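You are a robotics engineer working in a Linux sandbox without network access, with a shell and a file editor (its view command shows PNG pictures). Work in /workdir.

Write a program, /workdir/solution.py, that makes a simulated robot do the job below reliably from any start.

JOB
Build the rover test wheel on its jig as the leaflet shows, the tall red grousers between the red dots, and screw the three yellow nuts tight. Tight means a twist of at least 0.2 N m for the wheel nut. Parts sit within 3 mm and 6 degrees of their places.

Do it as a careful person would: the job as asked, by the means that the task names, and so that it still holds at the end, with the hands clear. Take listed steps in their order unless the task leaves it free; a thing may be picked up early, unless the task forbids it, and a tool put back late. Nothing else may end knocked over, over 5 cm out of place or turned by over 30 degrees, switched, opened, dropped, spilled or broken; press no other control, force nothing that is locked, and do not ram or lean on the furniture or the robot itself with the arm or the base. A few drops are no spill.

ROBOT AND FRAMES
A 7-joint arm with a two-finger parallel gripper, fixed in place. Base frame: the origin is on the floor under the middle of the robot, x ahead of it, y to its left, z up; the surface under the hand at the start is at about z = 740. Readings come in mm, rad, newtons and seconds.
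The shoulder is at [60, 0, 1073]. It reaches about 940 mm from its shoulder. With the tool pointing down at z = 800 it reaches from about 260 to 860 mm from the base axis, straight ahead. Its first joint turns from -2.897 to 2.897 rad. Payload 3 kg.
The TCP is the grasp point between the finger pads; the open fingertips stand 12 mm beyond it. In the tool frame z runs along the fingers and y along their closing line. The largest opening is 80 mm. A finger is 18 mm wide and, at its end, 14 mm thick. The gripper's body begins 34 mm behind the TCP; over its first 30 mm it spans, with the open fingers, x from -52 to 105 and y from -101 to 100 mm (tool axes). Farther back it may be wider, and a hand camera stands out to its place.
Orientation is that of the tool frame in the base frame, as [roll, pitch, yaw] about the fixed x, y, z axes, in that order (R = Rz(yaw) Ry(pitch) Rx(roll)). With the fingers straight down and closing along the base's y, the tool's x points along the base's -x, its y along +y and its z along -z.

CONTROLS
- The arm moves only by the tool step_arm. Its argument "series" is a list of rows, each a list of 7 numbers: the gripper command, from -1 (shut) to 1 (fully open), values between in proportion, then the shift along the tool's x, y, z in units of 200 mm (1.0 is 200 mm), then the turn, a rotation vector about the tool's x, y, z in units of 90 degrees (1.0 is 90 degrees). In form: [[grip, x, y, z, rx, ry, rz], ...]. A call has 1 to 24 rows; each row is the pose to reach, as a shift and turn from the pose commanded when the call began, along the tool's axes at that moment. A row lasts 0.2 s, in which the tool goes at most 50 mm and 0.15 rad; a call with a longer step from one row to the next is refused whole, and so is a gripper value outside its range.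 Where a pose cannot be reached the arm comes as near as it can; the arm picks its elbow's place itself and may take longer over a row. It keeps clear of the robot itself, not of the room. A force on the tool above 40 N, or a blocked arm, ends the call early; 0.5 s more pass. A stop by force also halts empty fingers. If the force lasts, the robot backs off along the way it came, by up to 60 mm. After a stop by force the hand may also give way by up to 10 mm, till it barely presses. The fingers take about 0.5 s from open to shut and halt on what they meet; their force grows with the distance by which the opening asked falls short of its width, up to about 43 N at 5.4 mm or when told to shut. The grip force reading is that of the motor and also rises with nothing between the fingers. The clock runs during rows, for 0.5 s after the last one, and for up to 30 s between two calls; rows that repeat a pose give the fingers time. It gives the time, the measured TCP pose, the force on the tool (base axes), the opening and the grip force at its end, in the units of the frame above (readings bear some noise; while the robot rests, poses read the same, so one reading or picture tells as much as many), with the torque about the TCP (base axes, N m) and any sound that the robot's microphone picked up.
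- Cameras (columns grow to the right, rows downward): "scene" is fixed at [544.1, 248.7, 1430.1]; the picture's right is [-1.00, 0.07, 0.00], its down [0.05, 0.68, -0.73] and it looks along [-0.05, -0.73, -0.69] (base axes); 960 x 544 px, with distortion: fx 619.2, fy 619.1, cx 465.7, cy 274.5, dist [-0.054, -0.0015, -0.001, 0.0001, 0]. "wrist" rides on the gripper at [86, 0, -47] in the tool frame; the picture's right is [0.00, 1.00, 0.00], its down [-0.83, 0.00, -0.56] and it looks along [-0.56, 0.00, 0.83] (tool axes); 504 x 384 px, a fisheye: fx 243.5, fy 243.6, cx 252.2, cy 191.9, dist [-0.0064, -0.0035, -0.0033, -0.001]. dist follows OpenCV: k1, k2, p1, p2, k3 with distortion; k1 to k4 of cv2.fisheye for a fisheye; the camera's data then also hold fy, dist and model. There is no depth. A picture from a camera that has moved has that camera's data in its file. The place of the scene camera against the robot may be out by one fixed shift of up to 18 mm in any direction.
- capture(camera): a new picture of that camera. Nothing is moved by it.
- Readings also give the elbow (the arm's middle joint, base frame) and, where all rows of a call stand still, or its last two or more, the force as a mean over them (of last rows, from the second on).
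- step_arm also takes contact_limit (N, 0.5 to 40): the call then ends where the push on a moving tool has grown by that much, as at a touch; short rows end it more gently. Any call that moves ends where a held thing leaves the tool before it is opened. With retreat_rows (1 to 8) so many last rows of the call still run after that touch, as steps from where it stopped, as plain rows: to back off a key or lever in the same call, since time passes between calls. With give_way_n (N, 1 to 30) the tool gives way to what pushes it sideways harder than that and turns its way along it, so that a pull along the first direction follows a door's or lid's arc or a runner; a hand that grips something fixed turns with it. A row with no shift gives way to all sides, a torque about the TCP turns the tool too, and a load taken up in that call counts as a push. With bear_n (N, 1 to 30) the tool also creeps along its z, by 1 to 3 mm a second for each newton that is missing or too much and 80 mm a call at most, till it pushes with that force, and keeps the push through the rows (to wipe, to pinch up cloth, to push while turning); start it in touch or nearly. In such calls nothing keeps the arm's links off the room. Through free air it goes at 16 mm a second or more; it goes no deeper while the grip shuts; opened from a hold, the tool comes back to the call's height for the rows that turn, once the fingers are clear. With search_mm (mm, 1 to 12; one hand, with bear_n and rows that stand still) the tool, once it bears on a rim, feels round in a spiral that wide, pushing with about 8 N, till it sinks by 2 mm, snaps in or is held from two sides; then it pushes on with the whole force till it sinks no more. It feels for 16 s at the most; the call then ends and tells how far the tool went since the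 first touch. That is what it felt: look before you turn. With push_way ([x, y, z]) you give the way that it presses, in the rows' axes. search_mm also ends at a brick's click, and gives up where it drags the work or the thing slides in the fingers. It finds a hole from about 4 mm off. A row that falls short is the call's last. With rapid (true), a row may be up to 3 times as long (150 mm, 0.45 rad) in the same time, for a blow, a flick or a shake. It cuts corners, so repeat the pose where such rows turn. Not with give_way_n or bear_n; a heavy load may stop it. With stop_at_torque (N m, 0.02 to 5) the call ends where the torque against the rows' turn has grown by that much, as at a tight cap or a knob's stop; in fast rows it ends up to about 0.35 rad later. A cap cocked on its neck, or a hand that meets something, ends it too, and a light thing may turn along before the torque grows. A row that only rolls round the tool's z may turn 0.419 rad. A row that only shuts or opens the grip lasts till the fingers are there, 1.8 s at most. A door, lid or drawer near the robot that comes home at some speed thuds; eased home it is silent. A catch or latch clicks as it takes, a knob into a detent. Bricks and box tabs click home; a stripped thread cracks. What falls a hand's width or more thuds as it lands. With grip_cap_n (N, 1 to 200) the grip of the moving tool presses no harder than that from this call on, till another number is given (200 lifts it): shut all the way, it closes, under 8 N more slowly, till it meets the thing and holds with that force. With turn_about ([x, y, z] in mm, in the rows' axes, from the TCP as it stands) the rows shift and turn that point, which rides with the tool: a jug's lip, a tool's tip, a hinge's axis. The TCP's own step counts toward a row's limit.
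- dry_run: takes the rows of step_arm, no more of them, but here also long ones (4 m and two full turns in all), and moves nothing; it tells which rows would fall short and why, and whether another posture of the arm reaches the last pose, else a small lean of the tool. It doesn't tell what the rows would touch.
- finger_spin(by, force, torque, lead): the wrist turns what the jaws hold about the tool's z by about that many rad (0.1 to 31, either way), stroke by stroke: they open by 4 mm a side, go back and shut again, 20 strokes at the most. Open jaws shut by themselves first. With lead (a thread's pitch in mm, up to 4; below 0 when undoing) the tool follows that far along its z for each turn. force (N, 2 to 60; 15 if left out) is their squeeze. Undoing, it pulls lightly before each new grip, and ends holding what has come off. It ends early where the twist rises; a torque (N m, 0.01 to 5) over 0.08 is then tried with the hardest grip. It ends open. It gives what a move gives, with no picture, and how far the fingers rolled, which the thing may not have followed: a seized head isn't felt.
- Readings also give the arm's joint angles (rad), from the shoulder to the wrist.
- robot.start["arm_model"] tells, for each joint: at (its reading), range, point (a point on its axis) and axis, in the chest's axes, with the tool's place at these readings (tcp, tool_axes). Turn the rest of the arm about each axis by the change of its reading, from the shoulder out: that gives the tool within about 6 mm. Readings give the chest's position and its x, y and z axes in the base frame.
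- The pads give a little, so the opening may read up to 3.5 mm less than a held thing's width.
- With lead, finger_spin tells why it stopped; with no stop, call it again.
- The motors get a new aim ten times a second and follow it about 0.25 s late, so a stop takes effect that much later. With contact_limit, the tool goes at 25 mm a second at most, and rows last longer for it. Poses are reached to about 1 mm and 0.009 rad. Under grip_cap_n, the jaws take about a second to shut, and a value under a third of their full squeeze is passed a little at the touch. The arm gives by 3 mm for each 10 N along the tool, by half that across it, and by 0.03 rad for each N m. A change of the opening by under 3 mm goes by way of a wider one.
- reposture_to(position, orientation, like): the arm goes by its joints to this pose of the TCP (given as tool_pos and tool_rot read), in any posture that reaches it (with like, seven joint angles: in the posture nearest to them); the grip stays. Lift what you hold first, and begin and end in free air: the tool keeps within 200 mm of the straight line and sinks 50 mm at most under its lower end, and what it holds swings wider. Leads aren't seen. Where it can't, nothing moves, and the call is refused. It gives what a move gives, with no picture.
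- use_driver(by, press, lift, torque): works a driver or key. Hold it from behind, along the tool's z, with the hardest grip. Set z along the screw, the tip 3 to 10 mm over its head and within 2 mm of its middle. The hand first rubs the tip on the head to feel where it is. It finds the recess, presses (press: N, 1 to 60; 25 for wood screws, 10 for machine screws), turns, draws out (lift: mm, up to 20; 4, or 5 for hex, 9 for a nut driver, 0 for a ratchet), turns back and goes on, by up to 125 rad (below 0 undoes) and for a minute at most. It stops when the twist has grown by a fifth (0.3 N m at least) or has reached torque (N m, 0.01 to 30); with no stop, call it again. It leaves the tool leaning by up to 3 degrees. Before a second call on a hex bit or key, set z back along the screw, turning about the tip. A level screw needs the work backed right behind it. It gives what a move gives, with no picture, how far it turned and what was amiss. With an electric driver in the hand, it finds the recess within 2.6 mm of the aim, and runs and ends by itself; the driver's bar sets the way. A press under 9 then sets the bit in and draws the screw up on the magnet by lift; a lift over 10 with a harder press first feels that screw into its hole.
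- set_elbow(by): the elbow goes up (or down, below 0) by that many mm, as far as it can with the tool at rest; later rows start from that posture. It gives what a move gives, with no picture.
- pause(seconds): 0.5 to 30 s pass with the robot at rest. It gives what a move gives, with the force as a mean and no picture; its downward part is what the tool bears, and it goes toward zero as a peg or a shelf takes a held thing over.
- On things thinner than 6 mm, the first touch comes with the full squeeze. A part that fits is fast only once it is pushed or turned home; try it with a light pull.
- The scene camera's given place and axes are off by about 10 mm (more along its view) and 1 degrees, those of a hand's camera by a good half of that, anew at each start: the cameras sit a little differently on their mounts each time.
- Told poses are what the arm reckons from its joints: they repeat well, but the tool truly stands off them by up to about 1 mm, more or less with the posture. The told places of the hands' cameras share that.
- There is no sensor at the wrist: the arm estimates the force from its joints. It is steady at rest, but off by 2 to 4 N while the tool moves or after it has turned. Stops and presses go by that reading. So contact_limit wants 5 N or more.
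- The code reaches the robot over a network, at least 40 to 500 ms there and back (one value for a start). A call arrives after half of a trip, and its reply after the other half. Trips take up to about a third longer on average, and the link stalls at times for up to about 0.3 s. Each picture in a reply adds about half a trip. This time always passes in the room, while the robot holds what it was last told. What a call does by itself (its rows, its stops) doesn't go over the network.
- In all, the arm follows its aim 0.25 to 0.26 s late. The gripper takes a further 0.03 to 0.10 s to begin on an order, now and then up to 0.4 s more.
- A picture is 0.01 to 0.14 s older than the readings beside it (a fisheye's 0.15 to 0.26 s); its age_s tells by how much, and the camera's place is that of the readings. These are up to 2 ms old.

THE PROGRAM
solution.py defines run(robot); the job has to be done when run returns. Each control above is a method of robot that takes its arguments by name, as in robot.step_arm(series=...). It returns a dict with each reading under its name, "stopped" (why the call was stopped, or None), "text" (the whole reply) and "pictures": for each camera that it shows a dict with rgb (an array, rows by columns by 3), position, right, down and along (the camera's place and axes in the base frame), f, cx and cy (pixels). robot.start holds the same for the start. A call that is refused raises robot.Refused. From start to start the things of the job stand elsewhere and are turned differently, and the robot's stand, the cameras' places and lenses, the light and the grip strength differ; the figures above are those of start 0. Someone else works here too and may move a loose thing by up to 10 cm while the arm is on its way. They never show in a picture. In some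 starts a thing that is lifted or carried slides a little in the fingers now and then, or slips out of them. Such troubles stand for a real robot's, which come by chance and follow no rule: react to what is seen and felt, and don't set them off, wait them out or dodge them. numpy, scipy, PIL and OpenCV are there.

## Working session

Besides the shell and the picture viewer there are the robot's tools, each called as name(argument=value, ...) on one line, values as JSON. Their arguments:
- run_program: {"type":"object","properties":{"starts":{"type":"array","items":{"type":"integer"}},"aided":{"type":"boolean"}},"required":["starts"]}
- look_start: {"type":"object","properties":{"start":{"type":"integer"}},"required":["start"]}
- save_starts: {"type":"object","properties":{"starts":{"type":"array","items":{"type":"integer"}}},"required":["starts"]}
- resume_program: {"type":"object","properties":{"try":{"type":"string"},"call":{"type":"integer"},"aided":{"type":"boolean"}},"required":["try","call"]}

Start 0 reads:
t: 0.0
tool_pos: [417.2, -240.3, 1105.1]
tool_rot: [3.14, -0.002, 3.141]
contact_force: [0.0, 0.0, 0.0]
torque: [0.0, 0.0, 0.0]
opening: 80.1
grasp_force: 0.1
joint angles: [-0.14, -0.415, -0.408, 2.377, -0.176, 1.157, -0.445]
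elbow: [-2.0, -23.9, 1392.9]
chest position: [-0.2, 0.2, 1073.0]
chest axes: [[1.0, 0.0, 0.0], [0.0, 1.0, 0.0], [0.0, 0.0, 1.0]]
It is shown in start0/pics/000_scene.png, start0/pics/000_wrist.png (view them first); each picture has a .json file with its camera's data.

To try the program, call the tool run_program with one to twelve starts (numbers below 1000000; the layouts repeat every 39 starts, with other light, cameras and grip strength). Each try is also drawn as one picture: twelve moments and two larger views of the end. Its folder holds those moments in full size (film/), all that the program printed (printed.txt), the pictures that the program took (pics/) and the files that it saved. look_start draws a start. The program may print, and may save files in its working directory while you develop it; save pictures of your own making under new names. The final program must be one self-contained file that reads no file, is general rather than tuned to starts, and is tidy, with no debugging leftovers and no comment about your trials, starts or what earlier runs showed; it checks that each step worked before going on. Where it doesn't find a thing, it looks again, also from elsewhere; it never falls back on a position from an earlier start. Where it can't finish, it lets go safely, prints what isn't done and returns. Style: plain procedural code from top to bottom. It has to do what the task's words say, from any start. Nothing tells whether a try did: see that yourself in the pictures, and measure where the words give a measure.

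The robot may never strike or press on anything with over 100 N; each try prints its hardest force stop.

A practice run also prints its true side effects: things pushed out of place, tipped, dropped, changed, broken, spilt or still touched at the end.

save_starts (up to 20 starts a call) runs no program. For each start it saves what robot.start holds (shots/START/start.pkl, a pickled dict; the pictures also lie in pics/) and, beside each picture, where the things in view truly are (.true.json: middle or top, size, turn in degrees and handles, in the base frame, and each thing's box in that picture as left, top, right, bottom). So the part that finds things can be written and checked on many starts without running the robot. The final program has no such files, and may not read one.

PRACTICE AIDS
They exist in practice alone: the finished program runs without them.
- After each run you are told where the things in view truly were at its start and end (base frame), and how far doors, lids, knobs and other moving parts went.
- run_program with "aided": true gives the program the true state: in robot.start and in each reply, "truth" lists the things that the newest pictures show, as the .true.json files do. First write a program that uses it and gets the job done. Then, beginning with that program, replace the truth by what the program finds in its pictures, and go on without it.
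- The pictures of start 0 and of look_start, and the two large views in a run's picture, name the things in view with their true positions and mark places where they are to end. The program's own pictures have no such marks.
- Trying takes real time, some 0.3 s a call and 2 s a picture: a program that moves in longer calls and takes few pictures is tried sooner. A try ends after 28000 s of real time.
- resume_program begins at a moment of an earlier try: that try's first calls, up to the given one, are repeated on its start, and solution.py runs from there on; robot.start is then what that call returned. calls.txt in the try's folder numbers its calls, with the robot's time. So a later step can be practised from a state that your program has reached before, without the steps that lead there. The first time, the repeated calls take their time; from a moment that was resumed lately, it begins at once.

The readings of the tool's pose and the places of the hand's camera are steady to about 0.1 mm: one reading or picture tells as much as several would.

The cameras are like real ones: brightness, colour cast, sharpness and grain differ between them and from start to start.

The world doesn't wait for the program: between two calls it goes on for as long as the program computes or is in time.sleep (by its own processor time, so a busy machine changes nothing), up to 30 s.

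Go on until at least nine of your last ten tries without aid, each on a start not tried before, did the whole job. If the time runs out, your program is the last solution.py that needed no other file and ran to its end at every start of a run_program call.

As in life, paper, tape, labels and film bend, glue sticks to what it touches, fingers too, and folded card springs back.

```bash
cd /workdir; ls -laR . | head -50; cat start0/pics/*.json; nproc; free -g
```

```text
.:
total 16
drwxr-xr-x  4 agent agent 4096 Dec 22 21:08 .
drwxr-xr-x 22 root  root  4096 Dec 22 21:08 ..
drwxr-xr-x  2 agent agent 4096 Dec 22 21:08 pics
drwxr-xr-x  3 agent agent 4096 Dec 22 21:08 start0

./pics:
total 8
drwxr-xr-x 2 agent agent 4096 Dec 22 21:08 .
drwxr-xr-x 4 agent agent 4096 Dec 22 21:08 ..

./start0:
total 12
drwxr-xr-x 3 agent agent 4096 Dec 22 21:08 .
drwxr-xr-x 4 agent agent 4096 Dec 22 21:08 ..
drwxr-xr-x 2 agent agent 4096 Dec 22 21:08 pics

./start0/pics:
total 1044
drwxr-xr-x 2 agent agent   4096 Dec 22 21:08 .
drwxr-xr-x 3 agent agent   4096 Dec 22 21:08 ..
-rw-r--r-- 1 agent agent    272 Jan  1  1970 000_scene.json
-rw-r--r-- 1 agent agent 729435 Jan  1  1970 000_scene.png
-rw-r--r-- 1 agent agent    271 Jan  1  1970 000_wrist.json
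-rw-r--r-- 1 agent agent 315898 Jan  1  1970 000_wrist.png
{"position": [544.1, 248.7, 1430.1], "right": [-0.9973, 0.073, 0.0], "down": [0.0501, 0.6838, -0.7279], "along": [-0.0532, -0.726, -0.6856], "f": 619.2, "cx": 465.7, "cy": 274.5, "fy": 619.1, "dist": [-0.054, -0.0015, -0.001, 0.0001, 0], "model": "radial", "age_s": 0.088}{"position": [330.4, -239.8, 1153.3], "right": [0.001, 1.0, 0.0008], "down": [0.8274, -0.0012, 0.5617], "along": [0.5617, 0.0002, -0.8274], "f": 243.5, "cx": 252.2, "cy": 191.9, "fy": 243.6, "dist": [-0.0064, -0.0035, -0.0033, -0.001], "model": "fisheye", "age_s": 0.179}2
               total        used        free      shared  buff/cache   available
Mem:               3           0           3           0           0           3
Swap:              0           0           0
```

View /workdir/start0/pics/000_scene.png

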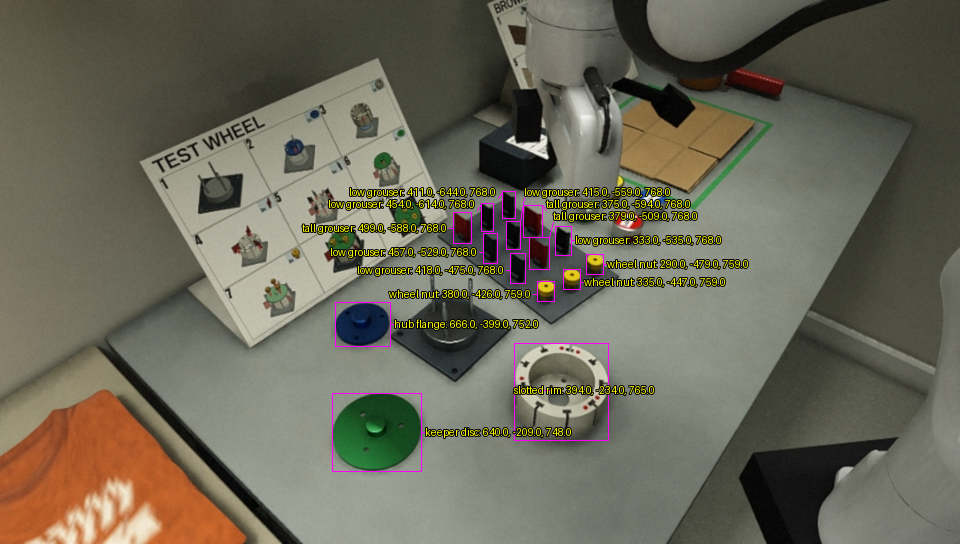

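View /workdir/start0/pics/000_wrist.png

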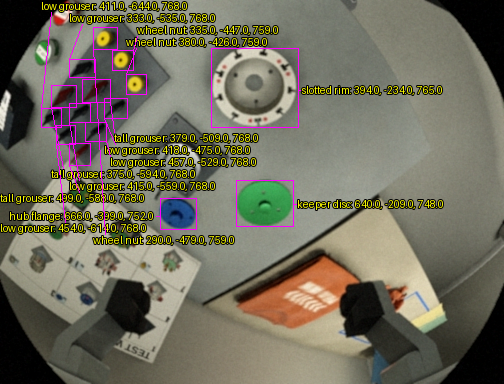

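save_starts(starts=[0,1,2,3,4,5,6,7,8,9,10,11,12,13,14,15,16,17,18,19])

```text
shots/0: start.pkl, pics/000_scene.true.json, pics/000_wrist.true.json
shots/1: start.pkl, pics/000_scene.true.json, pics/000_wrist.true.json
shots/2: start.pkl, pics/000_scene.true.json, pics/000_wrist.true.json
shots/3: start.pkl, pics/000_scene.true.json, pics/000_wrist.true.json
shots/4: start.pkl, pics/000_scene.true.json, pics/000_wrist.true.json
shots/5: start.pkl, pics/000_scene.true.json, pics/000_wrist.true.json
shots/6: start.pkl, pics/000_scene.true.json, pics/000_wrist.true.json
shots/7: start.pkl, pics/000_scene.true.json, pics/000_wrist.true.json
shots/8: start.pkl, pics/000_scene.true.json, pics/000_wrist.true.json
shots/9: start.pkl, pics/000_scene.true.json, pics/000_wrist.true.json
shots/10: start.pkl, pics/000_scene.true.json, pics/000_wrist.true.json
shots/11: start.pkl, pics/000_scene.true.json, pics/000_wrist.true.json
shots/12: start.pkl, pics/000_scene.true.json, pics/000_wrist.true.json
shots/13: start.pkl, pics/000_scene.true.json, pics/000_wrist.true.json
shots/14: start.pkl, pics/000_scene.true.json, pics/000_wrist.true.json
shots/15: start.pkl, pics/000_scene.true.json, pics/000_wrist.true.json
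shots/16: start.pkl, pics/000_scene.true.json, pics/000_wrist.true.json
shots/17: start.pkl, pics/000_scene.true.json, pics/000_wrist.true.json
shots/18: start.pkl, pics/000_scene.true.json, pics/000_wrist.true.json
shots/19: start.pkl, pics/000_scene.true.json, pics/000_wrist.true.json
```

```bash
cd /workdir; ls -R shots | head -30; ls pics | head; cat shots/0/pics/*scene*.true.json; python3 -c "
import cv2, scipy, numpy, sys; print(cv2.__version__, scipy.__version__, numpy.__version__, sys.version)"; pip list 2>/dev/null
```

```text
shots:
0
1
10
11
12
13
14
15
16
17
18
19
2
3
4
5
6
7
8
9

shots/0:
pics
start.pkl

shots/0/pics:
000_scene.json
000_scene.png
000_scene.true.json
{"time_s": 0.0, "things": [{"name": "hub flange", "centre": [666.0, -399.0, 752.0], "size": [81.0, 82.0, 24.0], "yaw": -133.0, "tilt": 0, "foot_top_z": [740.0, 764.0], "box": [335, 302, 390, 346]}, {"name": "slotted rim", "centre": [394.0, -234.0, 765.0], "size": [120.0, 120.0, 50.0], "yaw": 157.0, "tilt": 0, "foot_top_z": [740.0, 790.0], "box": [514, 343, 608, 440]}, {"name": "tall grouser", "centre": [379.0, -509.0, 768.0], "size": [38.0, 10.0, 45.0], "yaw": -55.0, "tilt": 0, "foot_top_z": [746.0, 791.0], "box": [529, 237, 549, 269]}, {"name": "low grouser", "centre": [418.0, -475.0, 768.0], "size": [26.0, 10.0, 45.0], "yaw": -55.0, "tilt": 0, "foot_top_z": [746.0, 791.0], "box": [510, 253, 525, 283]}, {"name": "low grouser", "centre": [333.0, -535.0, 768.0], "size": [26.0, 10.0, 45.0], "yaw": -55.0, "tilt": 0, "foot_top_z": [746.0, 791.0], "box": [555, 226, 571, 255]}, {"name": "tall grouser", "centre": [375.0, -594.0, 768.0], "size": [38.0, 10.0, 45.0], "yaw": -55.0, "tilt": 0, "foot_top_z": [746.0, 791.0], "box": [523, 205, 542, 237]}, {"name": "low grouser", "centre": [457.0, -529.0, 768.0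], "size": [26.0, 10.0, 45.0], "yaw": -55.0, "tilt": 0, "foot_top_z": [746.0, 791.0], "box": [483, 233, 497, 263]}, {"name": "low grouser", "centre": [415.0, -559.0, 768.0], "size": [26.0, 10.0, 45.0], "yaw": -55.0, "tilt": 0, "foot_top_z": [746.0, 791.0], "box": [506, 221, 520, 249]}, {"name": "tall grouser", "centre": [499.0, -588.0, 768.0], "size": [38.0, 10.0, 45.0], "yaw": -55.0, "tilt": 0, "foot_top_z": [746.0, 791.0], "box": [453, 212, 471, 243]}, {"name": "low grouser", "centre": [454.0, -614.0, 768.0], "size": [26.0, 10.0, 45.0], "yaw": -55.0, "tilt": 0, "foot_top_z": [746.0, 791.0], "box": [481, 203, 493, 231]}, {"name": "low grouser", "centre": [411.0, -644.0, 768.0], "size": [26.0, 10.0, 45.0], "yaw": -55.0, "tilt": 0, "foot_top_z": [746.0, 791.0], "box": [502, 191, 515, 218]}, {"name": "keeper disc", "centre": [640.0, -209.0, 748.0], "size": [114.0, 116.0, 17.0], "yaw": -23.0, "tilt": 0, "foot_top_z": [740.0, 757.0], "box": [332, 393, 421, 471]}, {"name": "wheel nut", "centre": [380.0, -426.0, 759.0], "size": [26.0, 26.0, 26.0], "yaw": 55.0, "tilt": 0, "foot_top_z": [746.0, 772.0], "box": [537, 281, 554, 301]}, {"name": "wheel nut", "centre": [335.0, -447.0, 759.0], "size": [26.0, 26.0, 26.0], "yaw": 35.0, "tilt": 0, "foot_top_z": [746.0, 772.0], "box": [563, 269, 580, 289]}, {"name": "wheel nut", "centre": [290.0, -479.0, 759.0], "size": [26.0, 26.0, 26.0], "yaw": 35.0, "tilt": 0, "foot_top_z": [746.0, 772.0], "box": [586, 254, 603, 274]}]}4.12.0 1.16.1 2.3.5 3.13.15 (main, Aug  5 2026, 12:25:43) [GCC 15.3.0]
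```

save_starts(starts=[20,21,22,23,24,25,26,27,28,29,30,31,32,33,34,35,36,37,38,39])

```text
shots/20: start.pkl, pics/000_scene.true.json, pics/000_wrist.true.json
shots/21: start.pkl, pics/000_scene.true.json, pics/000_wrist.true.json
shots/22: start.pkl, pics/000_scene.true.json, pics/000_wrist.true.json
shots/23: start.pkl, pics/000_scene.true.json, pics/000_wrist.true.json
shots/24: start.pkl, pics/000_scene.true.json, pics/000_wrist.true.json
shots/25: start.pkl, pics/000_scene.true.json, pics/000_wrist.true.json
shots/26: start.pkl, pics/000_scene.true.json, pics/000_wrist.true.json
shots/27: start.pkl, pics/000_scene.true.json, pics/000_wrist.true.json
shots/28: start.pkl, pics/000_scene.true.json, pics/000_wrist.true.json
shots/29: start.pkl, pics/000_scene.true.json, pics/000_wrist.true.json
shots/30: start.pkl, pics/000_scene.true.json, pics/000_wrist.true.json
shots/31: start.pkl, pics/000_scene.true.json, pics/000_wrist.true.json
shots/32: start.pkl, pics/000_scene.true.json, pics/000_wrist.true.json
shots/33: start.pkl, pics/000_scene.true.json, pics/000_wrist.true.json
shots/34: start.pkl, pics/000_scene.true.json, pics/000_wrist.true.json
shots/35: start.pkl, pics/000_scene.true.json, pics/000_wrist.true.json
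shots/36: start.pkl, pics/000_scene.true.json, pics/000_wrist.true.json
shots/37: start.pkl, pics/000_scene.true.json, pics/000_wrist.true.json
shots/38: start.pkl, pics/000_scene.true.json, pics/000_wrist.true.json
shots/39: start.pkl, pics/000_scene.true.json, pics/000_wrist.true.json
```

```bash
cd /workdir; mkdir -p v; python3 -c "
import pickle, numpy as np, cv2
s=pickle.load(open('shots/0/start.pkl','rb'))
for k,v in s.items():
    if k!='pictures': print(k, v)
for k,v in s['pictures'].items(): print(k,{a:(b if a!='rgb' else b.shape) for a,b in v.items()})
im=s['pictures']['scene']['rgb'][50:350,130:460,::-1]
cv2.imwrite('v/a.png',cv2.resize(im,None,fx=4,fy=4,interpolation=cv2.INTER_CUBIC))
ims=[cv2.resize(cv2.imread(f'shots/{i}/pics/000_scene.png'),(640,363),interpolation=cv2.INTER_AREA) for i in range(12)]
cv2.imwrite('v/b.png',np.vstack([np.hstack(ims[i*3:i*3+3]) for i in range(4)]))
"
```

```text
stopped None
text t: 0.0
tool_pos: [417.2, -240.3, 1105.1]
tool_rot: [3.14, -0.002, 3.141]
contact_force: [0.0, 0.0, 0.0]
torque: [0.0, 0.0, 0.0]
opening: 80.1
grasp_force: 0.1
joint angles: [-0.14, -0.415, -0.408, 2.377, -0.176, 1.157, -0.445]
elbow: [-2.0, -23.9, 1392.9]
chest position: [-0.2, 0.2, 1073.0]
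chest axes: [[1.0, 0.0, 0.0], [0.0, 1.0, 0.0], [0.0, 0.0, 1.0]]
t 0.0
tool_pos [417.2, -240.3, 1105.1]
tool_rot [3.14, -0.002, 3.141]
contact_force [0.0, 0.0, 0.0]
torque [0.0, 0.0, 0.0]
opening 80.1
grasp_force 0.1
joint angles [-0.14, -0.415, -0.408, 2.377, -0.176, 1.157, -0.445]
elbow [-2.0, -23.9, 1392.9]
chest position [-0.2, 0.2, 1073.0]
chest axes [[1.0, 0.0, 0.0], [0.0, 1.0, 0.0], [0.0, 0.0, 1.0]]
arm_model {'at': [-0.13945, -0.41626, -0.40858, 2.37661, -0.17575, 1.1575, -0.44436], 'range': [[-2.86234, 2.86234], [-1.72788, 1.72788], [-2.86234, 2.86234], [0.10472, 3.03687], [-2.86234, 2.86234], [-0.57596, 3.12414], [-3.64774, 2.07694]], 'point': [[60.0, 0.0, 0.0], [60.0, 0.0, 0.0], [-66.5, 17.8, 289.0], [-2.5, -24.3, 319.6], [338.1, -202.7, 239.3], [338.1, -202.7, 239.3], [417.4, -240.4, 132.1]], 'axis': [[0.0, 0.0, 1.0], [0.139, 0.9903, 0.0], [-0.4004, 0.0562, 0.9146], [0.4873, 0.8583, 0.1606], [0.8262, -0.3937, -0.4029], [0.4305, 0.9026, 0.0006], [-0.001, 0.0012, -1.0]], 'slides': [False, False, False, False, False, False, False], 'tcp': [417.3, -240.3, 32.1], 'tool_axes': [[-1.0, 0.0006, 0.001], [0.0006, 1.0, 0.0012], [-0.001, 0.0012, -1.0]]}
scene {'position': array([ 544.1,  248.7, 1430.1]), 'right': array([-0.9973,  0.073 ,  0.    ]), 'down': array([ 0.0501,  0.6838, -0.7279]), 'along': array([-0.0532, -0.726 , -0.6856]), 'f': 619.2, 'cx': 465.7, 'cy': 274.5, 'fy': 619.1, 'dist': array([-0.054 , -0.0015, -0.001 ,  0.0001,  0.    ]), 'model': 'radial', 'age_s': 0.088, 'rgb': (544, 960, 3)}
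wrist {'position': array([ 330.4, -239.8, 1153.3]), 'right': array([1.e-03, 1.e+00, 8.e-04]), 'down': array([ 0.8274, -0.0012,  0.5617]), 'along': array([ 5.617e-01,  2.000e-04, -8.274e-01]), 'f': 243.5, 'cx': 252.2, 'cy': 191.9, 'fy': 243.6, 'dist': array([-0.0064, -0.0035, -0.0033, -0.001 ]), 'model': 'fisheye', 'age_s': 0.179, 'rgb': (384, 504, 3)}
```

View /workdir/v/a.png

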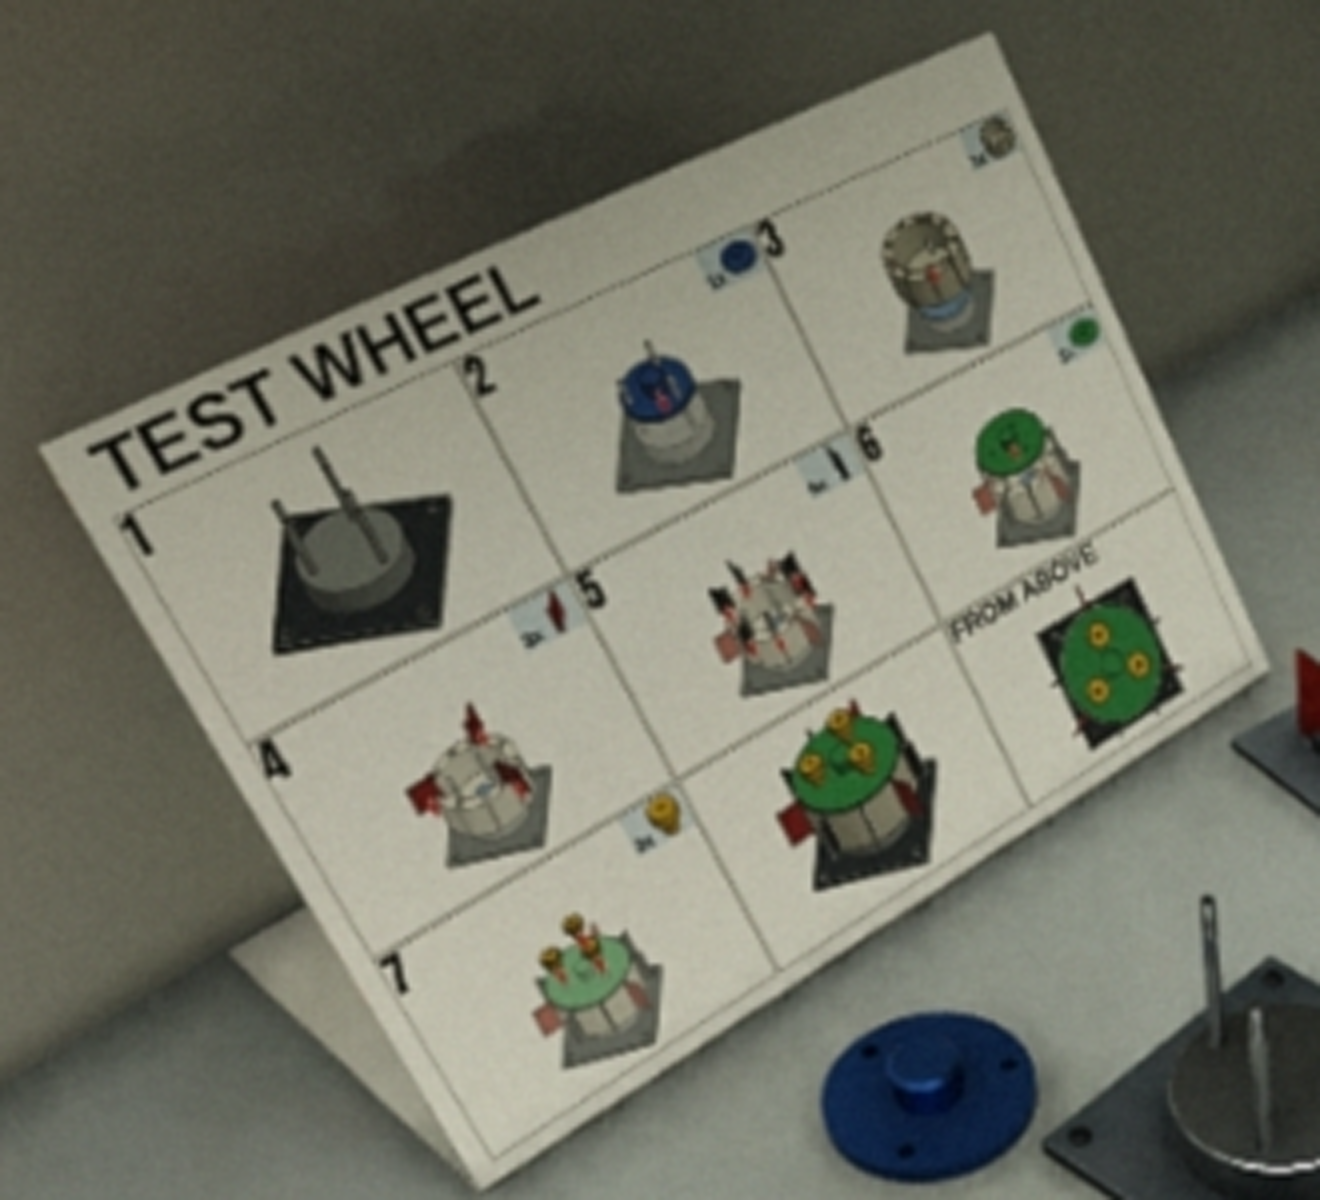

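View /workdir/v/b.png

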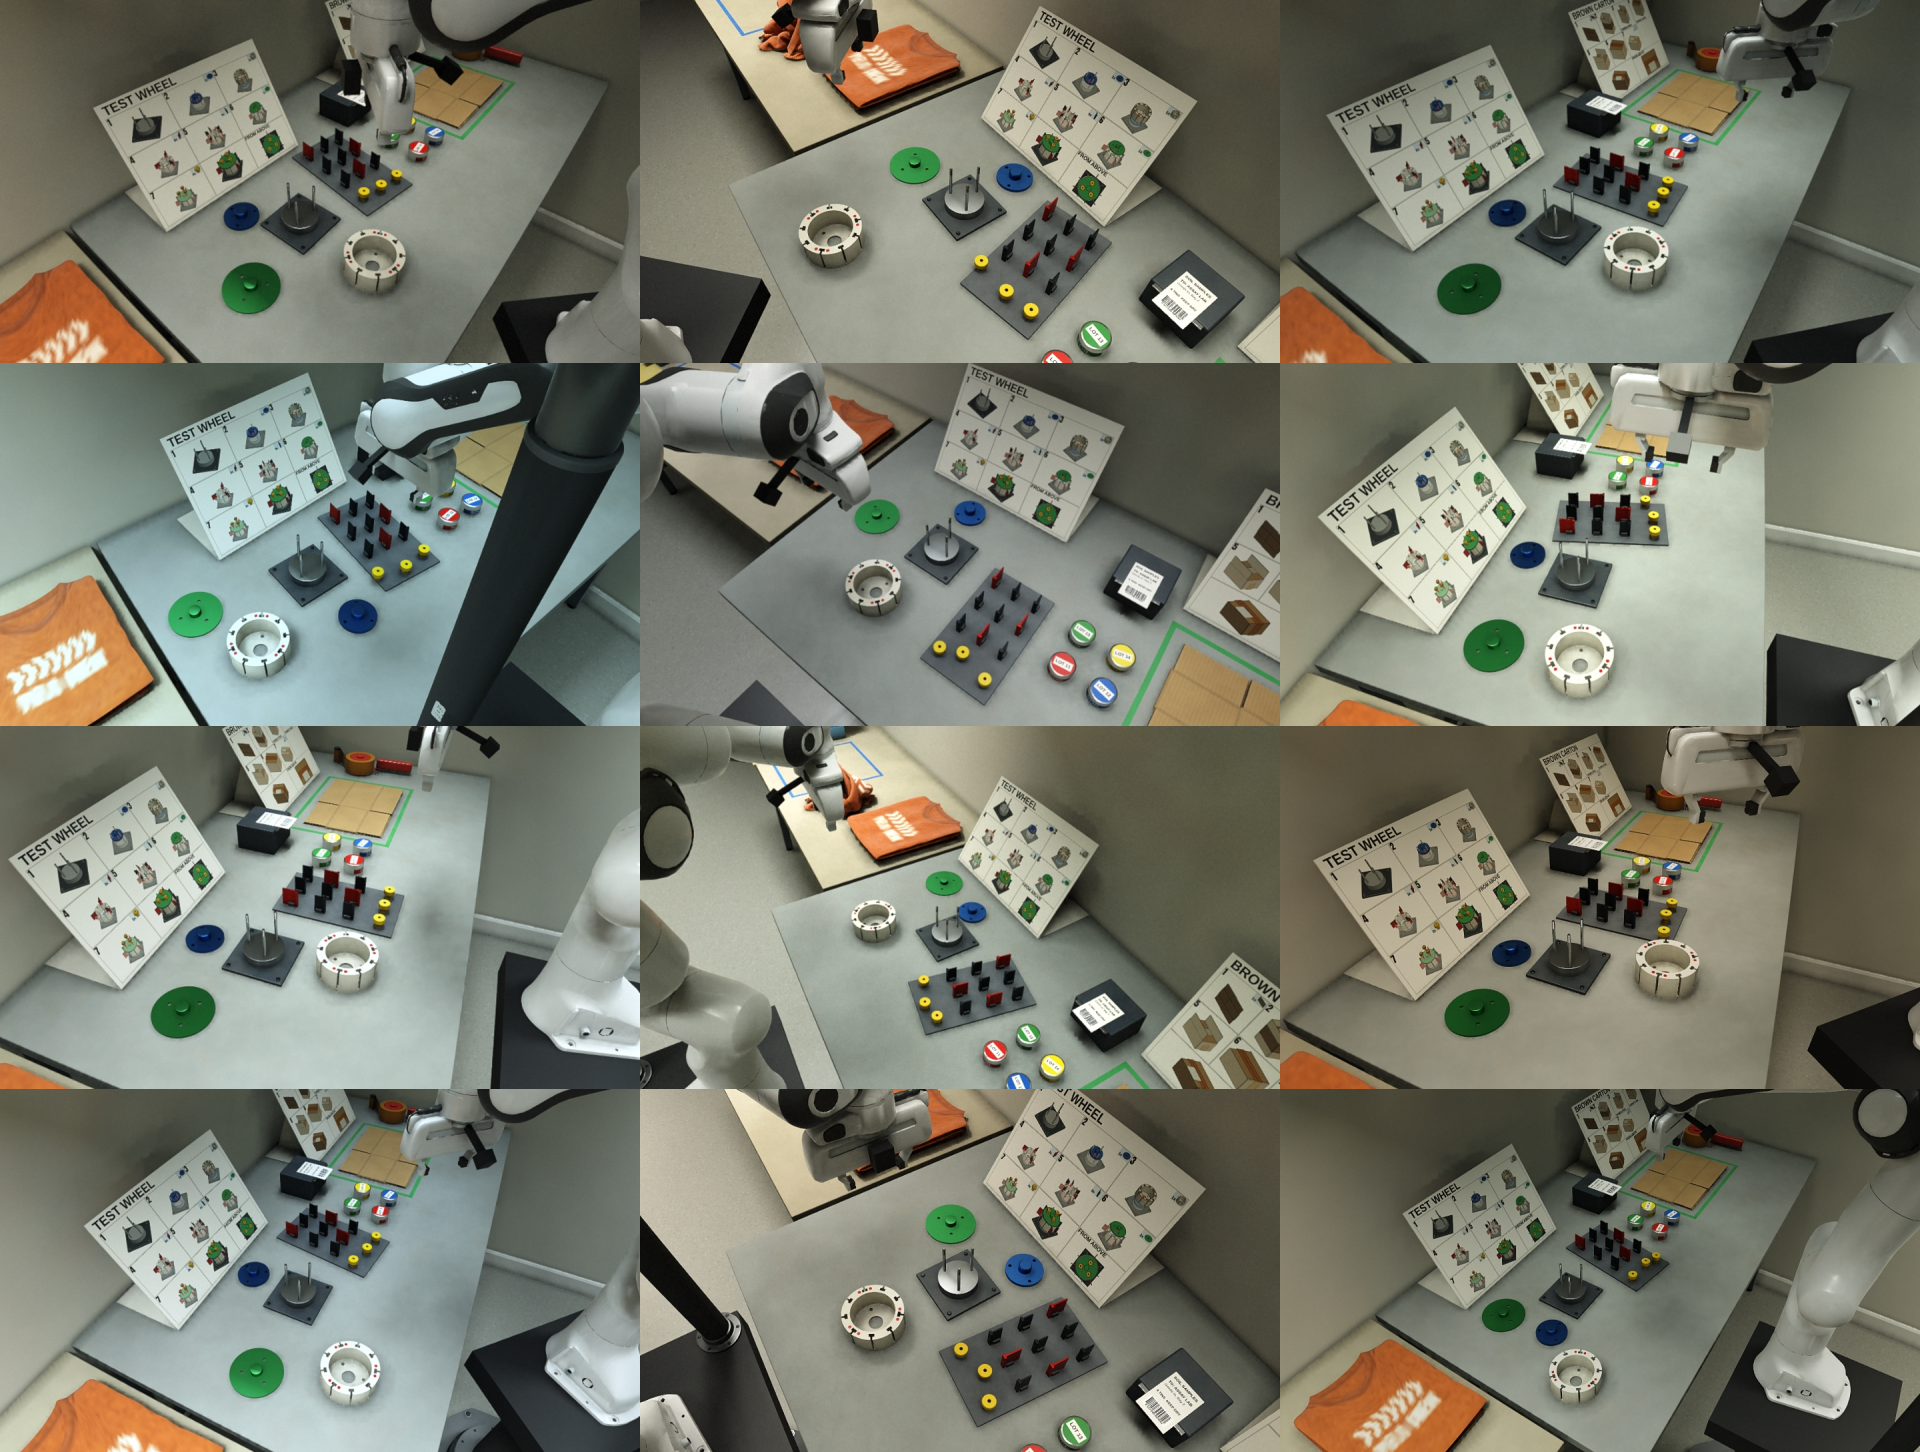

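```bash
cd /workdir; cat > lay.py <<'E'
import pickle, json, numpy as np
for i in range(40):
    s=pickle.load(open(f'shots/{i}/start.pkl','rb'))
    T=json.load(open(f'shots/{i}/pics/000_scene.true.json'))['things']
    W=json.load(open(f'shots/{i}/pics/000_wrist.true.json'))['things']
    if len(W)>len(T): T=W
    d={}
    for t in T: d.setdefault(t['name'],[]).append(t)
    f=lambda n: ' '.join('%d,%d'%tuple(t['centre'][:2]) for t in d.get(n,[]))
    g=np.array([t['centre'] for t in T if 'grouser' in t['name']])
    r=np.hypot(g[:,0]-60,g[:,1])
    print(i,len(T),len(W),'tcp',[int(x) for x in s['tool_pos']],round(s['tool_rot'][2],2),'ch',s['chest position'][2],'F',f('hub flange'),'R',f('slotted rim'),'K',f('keeper disc'),'G',g.mean(0).round().astype(int),int(d['low grouser'][0]['yaw']),int(r.min()),int(r.max()), s['pictures']['wrist']['f'])
E
python3 lay.py; python3 -c "
import cv2,numpy as np
ims=[cv2.imread(f'shots/{i}/pics/000_wrist.png') for i in range(12)]
cv2.imwrite('v/b.png',np.vstack([np.hstack(ims[i*4:i*4+4]) for i in range(3)]))
im=cv2.imread('shots/10/pics/000_scene.png')[150:520,280:720]
cv2.imwrite('v/a.png',cv2.resize(im,None,fx=3.5,fy=3.5,interpolation=cv2.INTER_CUBIC))
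"
```

```text
0 15 15 tcp [417, -240, 1105] 3.14 ch 1073.0 F 666,-399 R 394,-234 K 640,-209 G [ 416 -561  768] -55 594 733 243.5
1 15 15 tcp [310, 447, 1088] -3.14 ch 1073.0 F 610,564 R 271,321 K 380,562 G [694 378 768] 57 653 819 243.5
2 16 16 tcp [474, 103, 1032] -3.14 ch 1073.1 F 557,599 R 360,365 K 362,677 G [629 357 768] 50 590 749 243.5
3 16 16 tcp [99, 514, 1030] -3.14 ch 1073.0 F -2,481 R -208,538 K -268,698 G [186 658 768] 84 597 741 243.5
4 16 16 tcp [440, 203, 1060] -3.14 ch 1073.1 F 782,136 R 458,164 K 628,322 G [575 -93 768] 0 447 597 243.5
5 15 15 tcp [120, 451, 1118] -3.14 ch 1073.2 F 223,769 R -16,563 K -20,735 G [387 649 768] 104 640 809 243.5
6 16 16 tcp [392, -200, 1068] -3.14 ch 1073.1 F 776,65 R 469,41 K 716,247 G [ 579 -159  768] 1 461 620 243.5
7 15 15 tcp [397, 348, 1130] -3.14 ch 1072.9 F 750,268 R 479,347 K 743,426 G [632  14 768] -11 495 654 243.5
8 15 15 tcp [298, 382, 1107] 3.14 ch 1073.0 F 556,669 R 375,401 K 412,763 G [638 411 768] 46 632 784 243.5
9 16 16 tcp [400, 238, 1078] 3.14 ch 1072.8 F 549,618 R 199,503 K 276,681 G [629 396 768] 38 624 764 243.5
10 16 16 tcp [-114, 537, 1029] -3.14 ch 1073.0 F 30,776 R -21,449 K -164,710 G [194 690 768] 84 630 773 243.5
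11 16 16 tcp [505, -186, 1119] 3.14 ch 1073.0 F 602,204 R 466,293 K 747,224 G [ 650 -153  768] -10 538 680 243.5
12 16 16 tcp [544, 41, 1074] -3.14 ch 1073.1 F 601,568 R 335,362 K 472,639 G [757 268 768] 51 660 828 243.5
13 16 16 tcp [539, -47, 1047] -3.14 ch 1073.0 F 602,637 R 334,428 K 401,740 G [677 387 768] 46 648 804 243.5
14 15 15 tcp [-161, 339, 1093] -3.14 ch 1073.0 F 58,559 R -96,606 K -74,783 G [277 622 768] 83 581 735 243.5
15 15 15 tcp [408, 101, 1118] -3.14 ch 1073.1 F 512,659 R 372,397 K 427,776 G [741 366 768] 40 696 848 243.5
16 16 16 tcp [403, 387, 1026] -3.14 ch 1072.9 F 506,663 R 198,539 K 257,742 G [552 492 768] 42 626 770 243.5
17 15 15 tcp [368, 274, 1066] -3.14 ch 1073.0 F 744,352 R 467,323 K 595,510 G [676  92 768] -5 544 704 243.5
18 15 15 tcp [205, 520, 1027] 3.14 ch 1073.0 F 331,406 R 122,467 K 393,818 G [582 414 768] 63 582 747 243.5
19 16 16 tcp [495, -88, 1101] -3.14 ch 1072.9 F 773,129 R 483,87 K 696,264 G [ 696 -128  768] -6 576 719 243.5
20 16 16 tcp [463, -246, 1049] 3.14 ch 1072.9 F 769,234 R 450,353 K 722,517 G [606  88 768] 1 479 632 243.5
21 15 15 tcp [206, -346, 1120] 3.14 ch 1073.0 F 493,-613 R 266,-323 K 530,-388 G [ 329 -678  768] -38 644 812 243.5
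22 16 16 tcp [402, 270, 1068] 3.14 ch 1073.1 F 519,640 R 285,491 K 362,703 G [608 340 768] 36 574 715 243.5
23 16 16 tcp [252, 364, 1029] 3.14 ch 1072.8 F 187,754 R 101,446 K -11,644 G [361 618 768] 97 600 769 243.5
24 15 15 tcp [317, -301, 1084] 3.14 ch 1073.0 F 873,97 R 513,144 K 804,330 G [706 -96 768] 1 577 726 243.5
25 15 15 tcp [83, 525, 1131] 3.14 ch 1072.7 F 515,643 R 209,603 K 310,754 G [572 357 768] 44 549 698 243.5
26 16 16 tcp [418, 361, 1038] -3.14 ch 1072.9 F 6,761 R -64,433 K -196,677 G [232 665 768] 104 602 769 243.5
27 16 16 tcp [334, 351, 1114] -3.14 ch 1073.0 F 355,417 R 137,548 K 381,709 G [609 418 768] 44 617 762 243.5
28 16 16 tcp [393, 285, 1042] 3.14 ch 1073.0 F 25,757 R -28,465 K -210,596 G [201 685 768] 89 623 774 243.5
29 15 15 tcp [391, 126, 1070] -3.14 ch 1073.0 F 773,-81 R 572,171 K 732,170 G [ 585 -219  768] -1 485 648 243.5
30 16 16 tcp [460, -51, 1041] 3.14 ch 1073.0 F 745,8 R 504,264 K 689,274 G [ 611 -148  768] 11 486 652 243.5
31 15 15 tcp [201, 444, 1078] 3.14 ch 1073.0 F 568,607 R 229,357 K 397,638 G [630 296 768] 49 559 722 243.5
32 15 15 tcp [-223, 344, 1072] 3.14 ch 1072.9 F 55,774 R -119,455 K -235,712 G [219 637 768] 87 580 731 243.5
33 15 15 tcp [-23, 443, 1045] 3.14 ch 1073.1 F 117,776 R 147,465 K -76,653 G [376 600 768] 85 595 758 243.5
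34 15 15 tcp [133, 385, 1061] -3.14 ch 1073.1 F 135,821 R -55,545 K -89,711 G [304 716 768] 96 672 837 243.5
35 16 16 tcp [477, 86, 1049] 3.14 ch 1073.0 F 778,36 R 461,119 K 729,226 G [ 634 -165  768] 1 516 674 243.5
36 15 15 tcp [177, -402, 1111] -3.14 ch 1072.9 F 560,-663 R 367,-477 K 641,-466 G [ 262 -678  768] -32 621 790 243.5
37 16 16 tcp [370, 419, 1071] 3.14 ch 1073.0 F 116,770 R 115,480 K -31,769 G [416 637 768] 96 643 812 243.5
38 16 16 tcp [354, 412, 1126] 3.14 ch 1072.9 F 26,771 R -128,421 K -230,714 G [206 651 768] 98 585 747 243.5
39 15 15 tcp [466, -131, 1024] 3.14 ch 1073.0 F 666,-399 R 394,-234 K 640,-209 G [ 416 -561  768] -55 594 733 243.5
```

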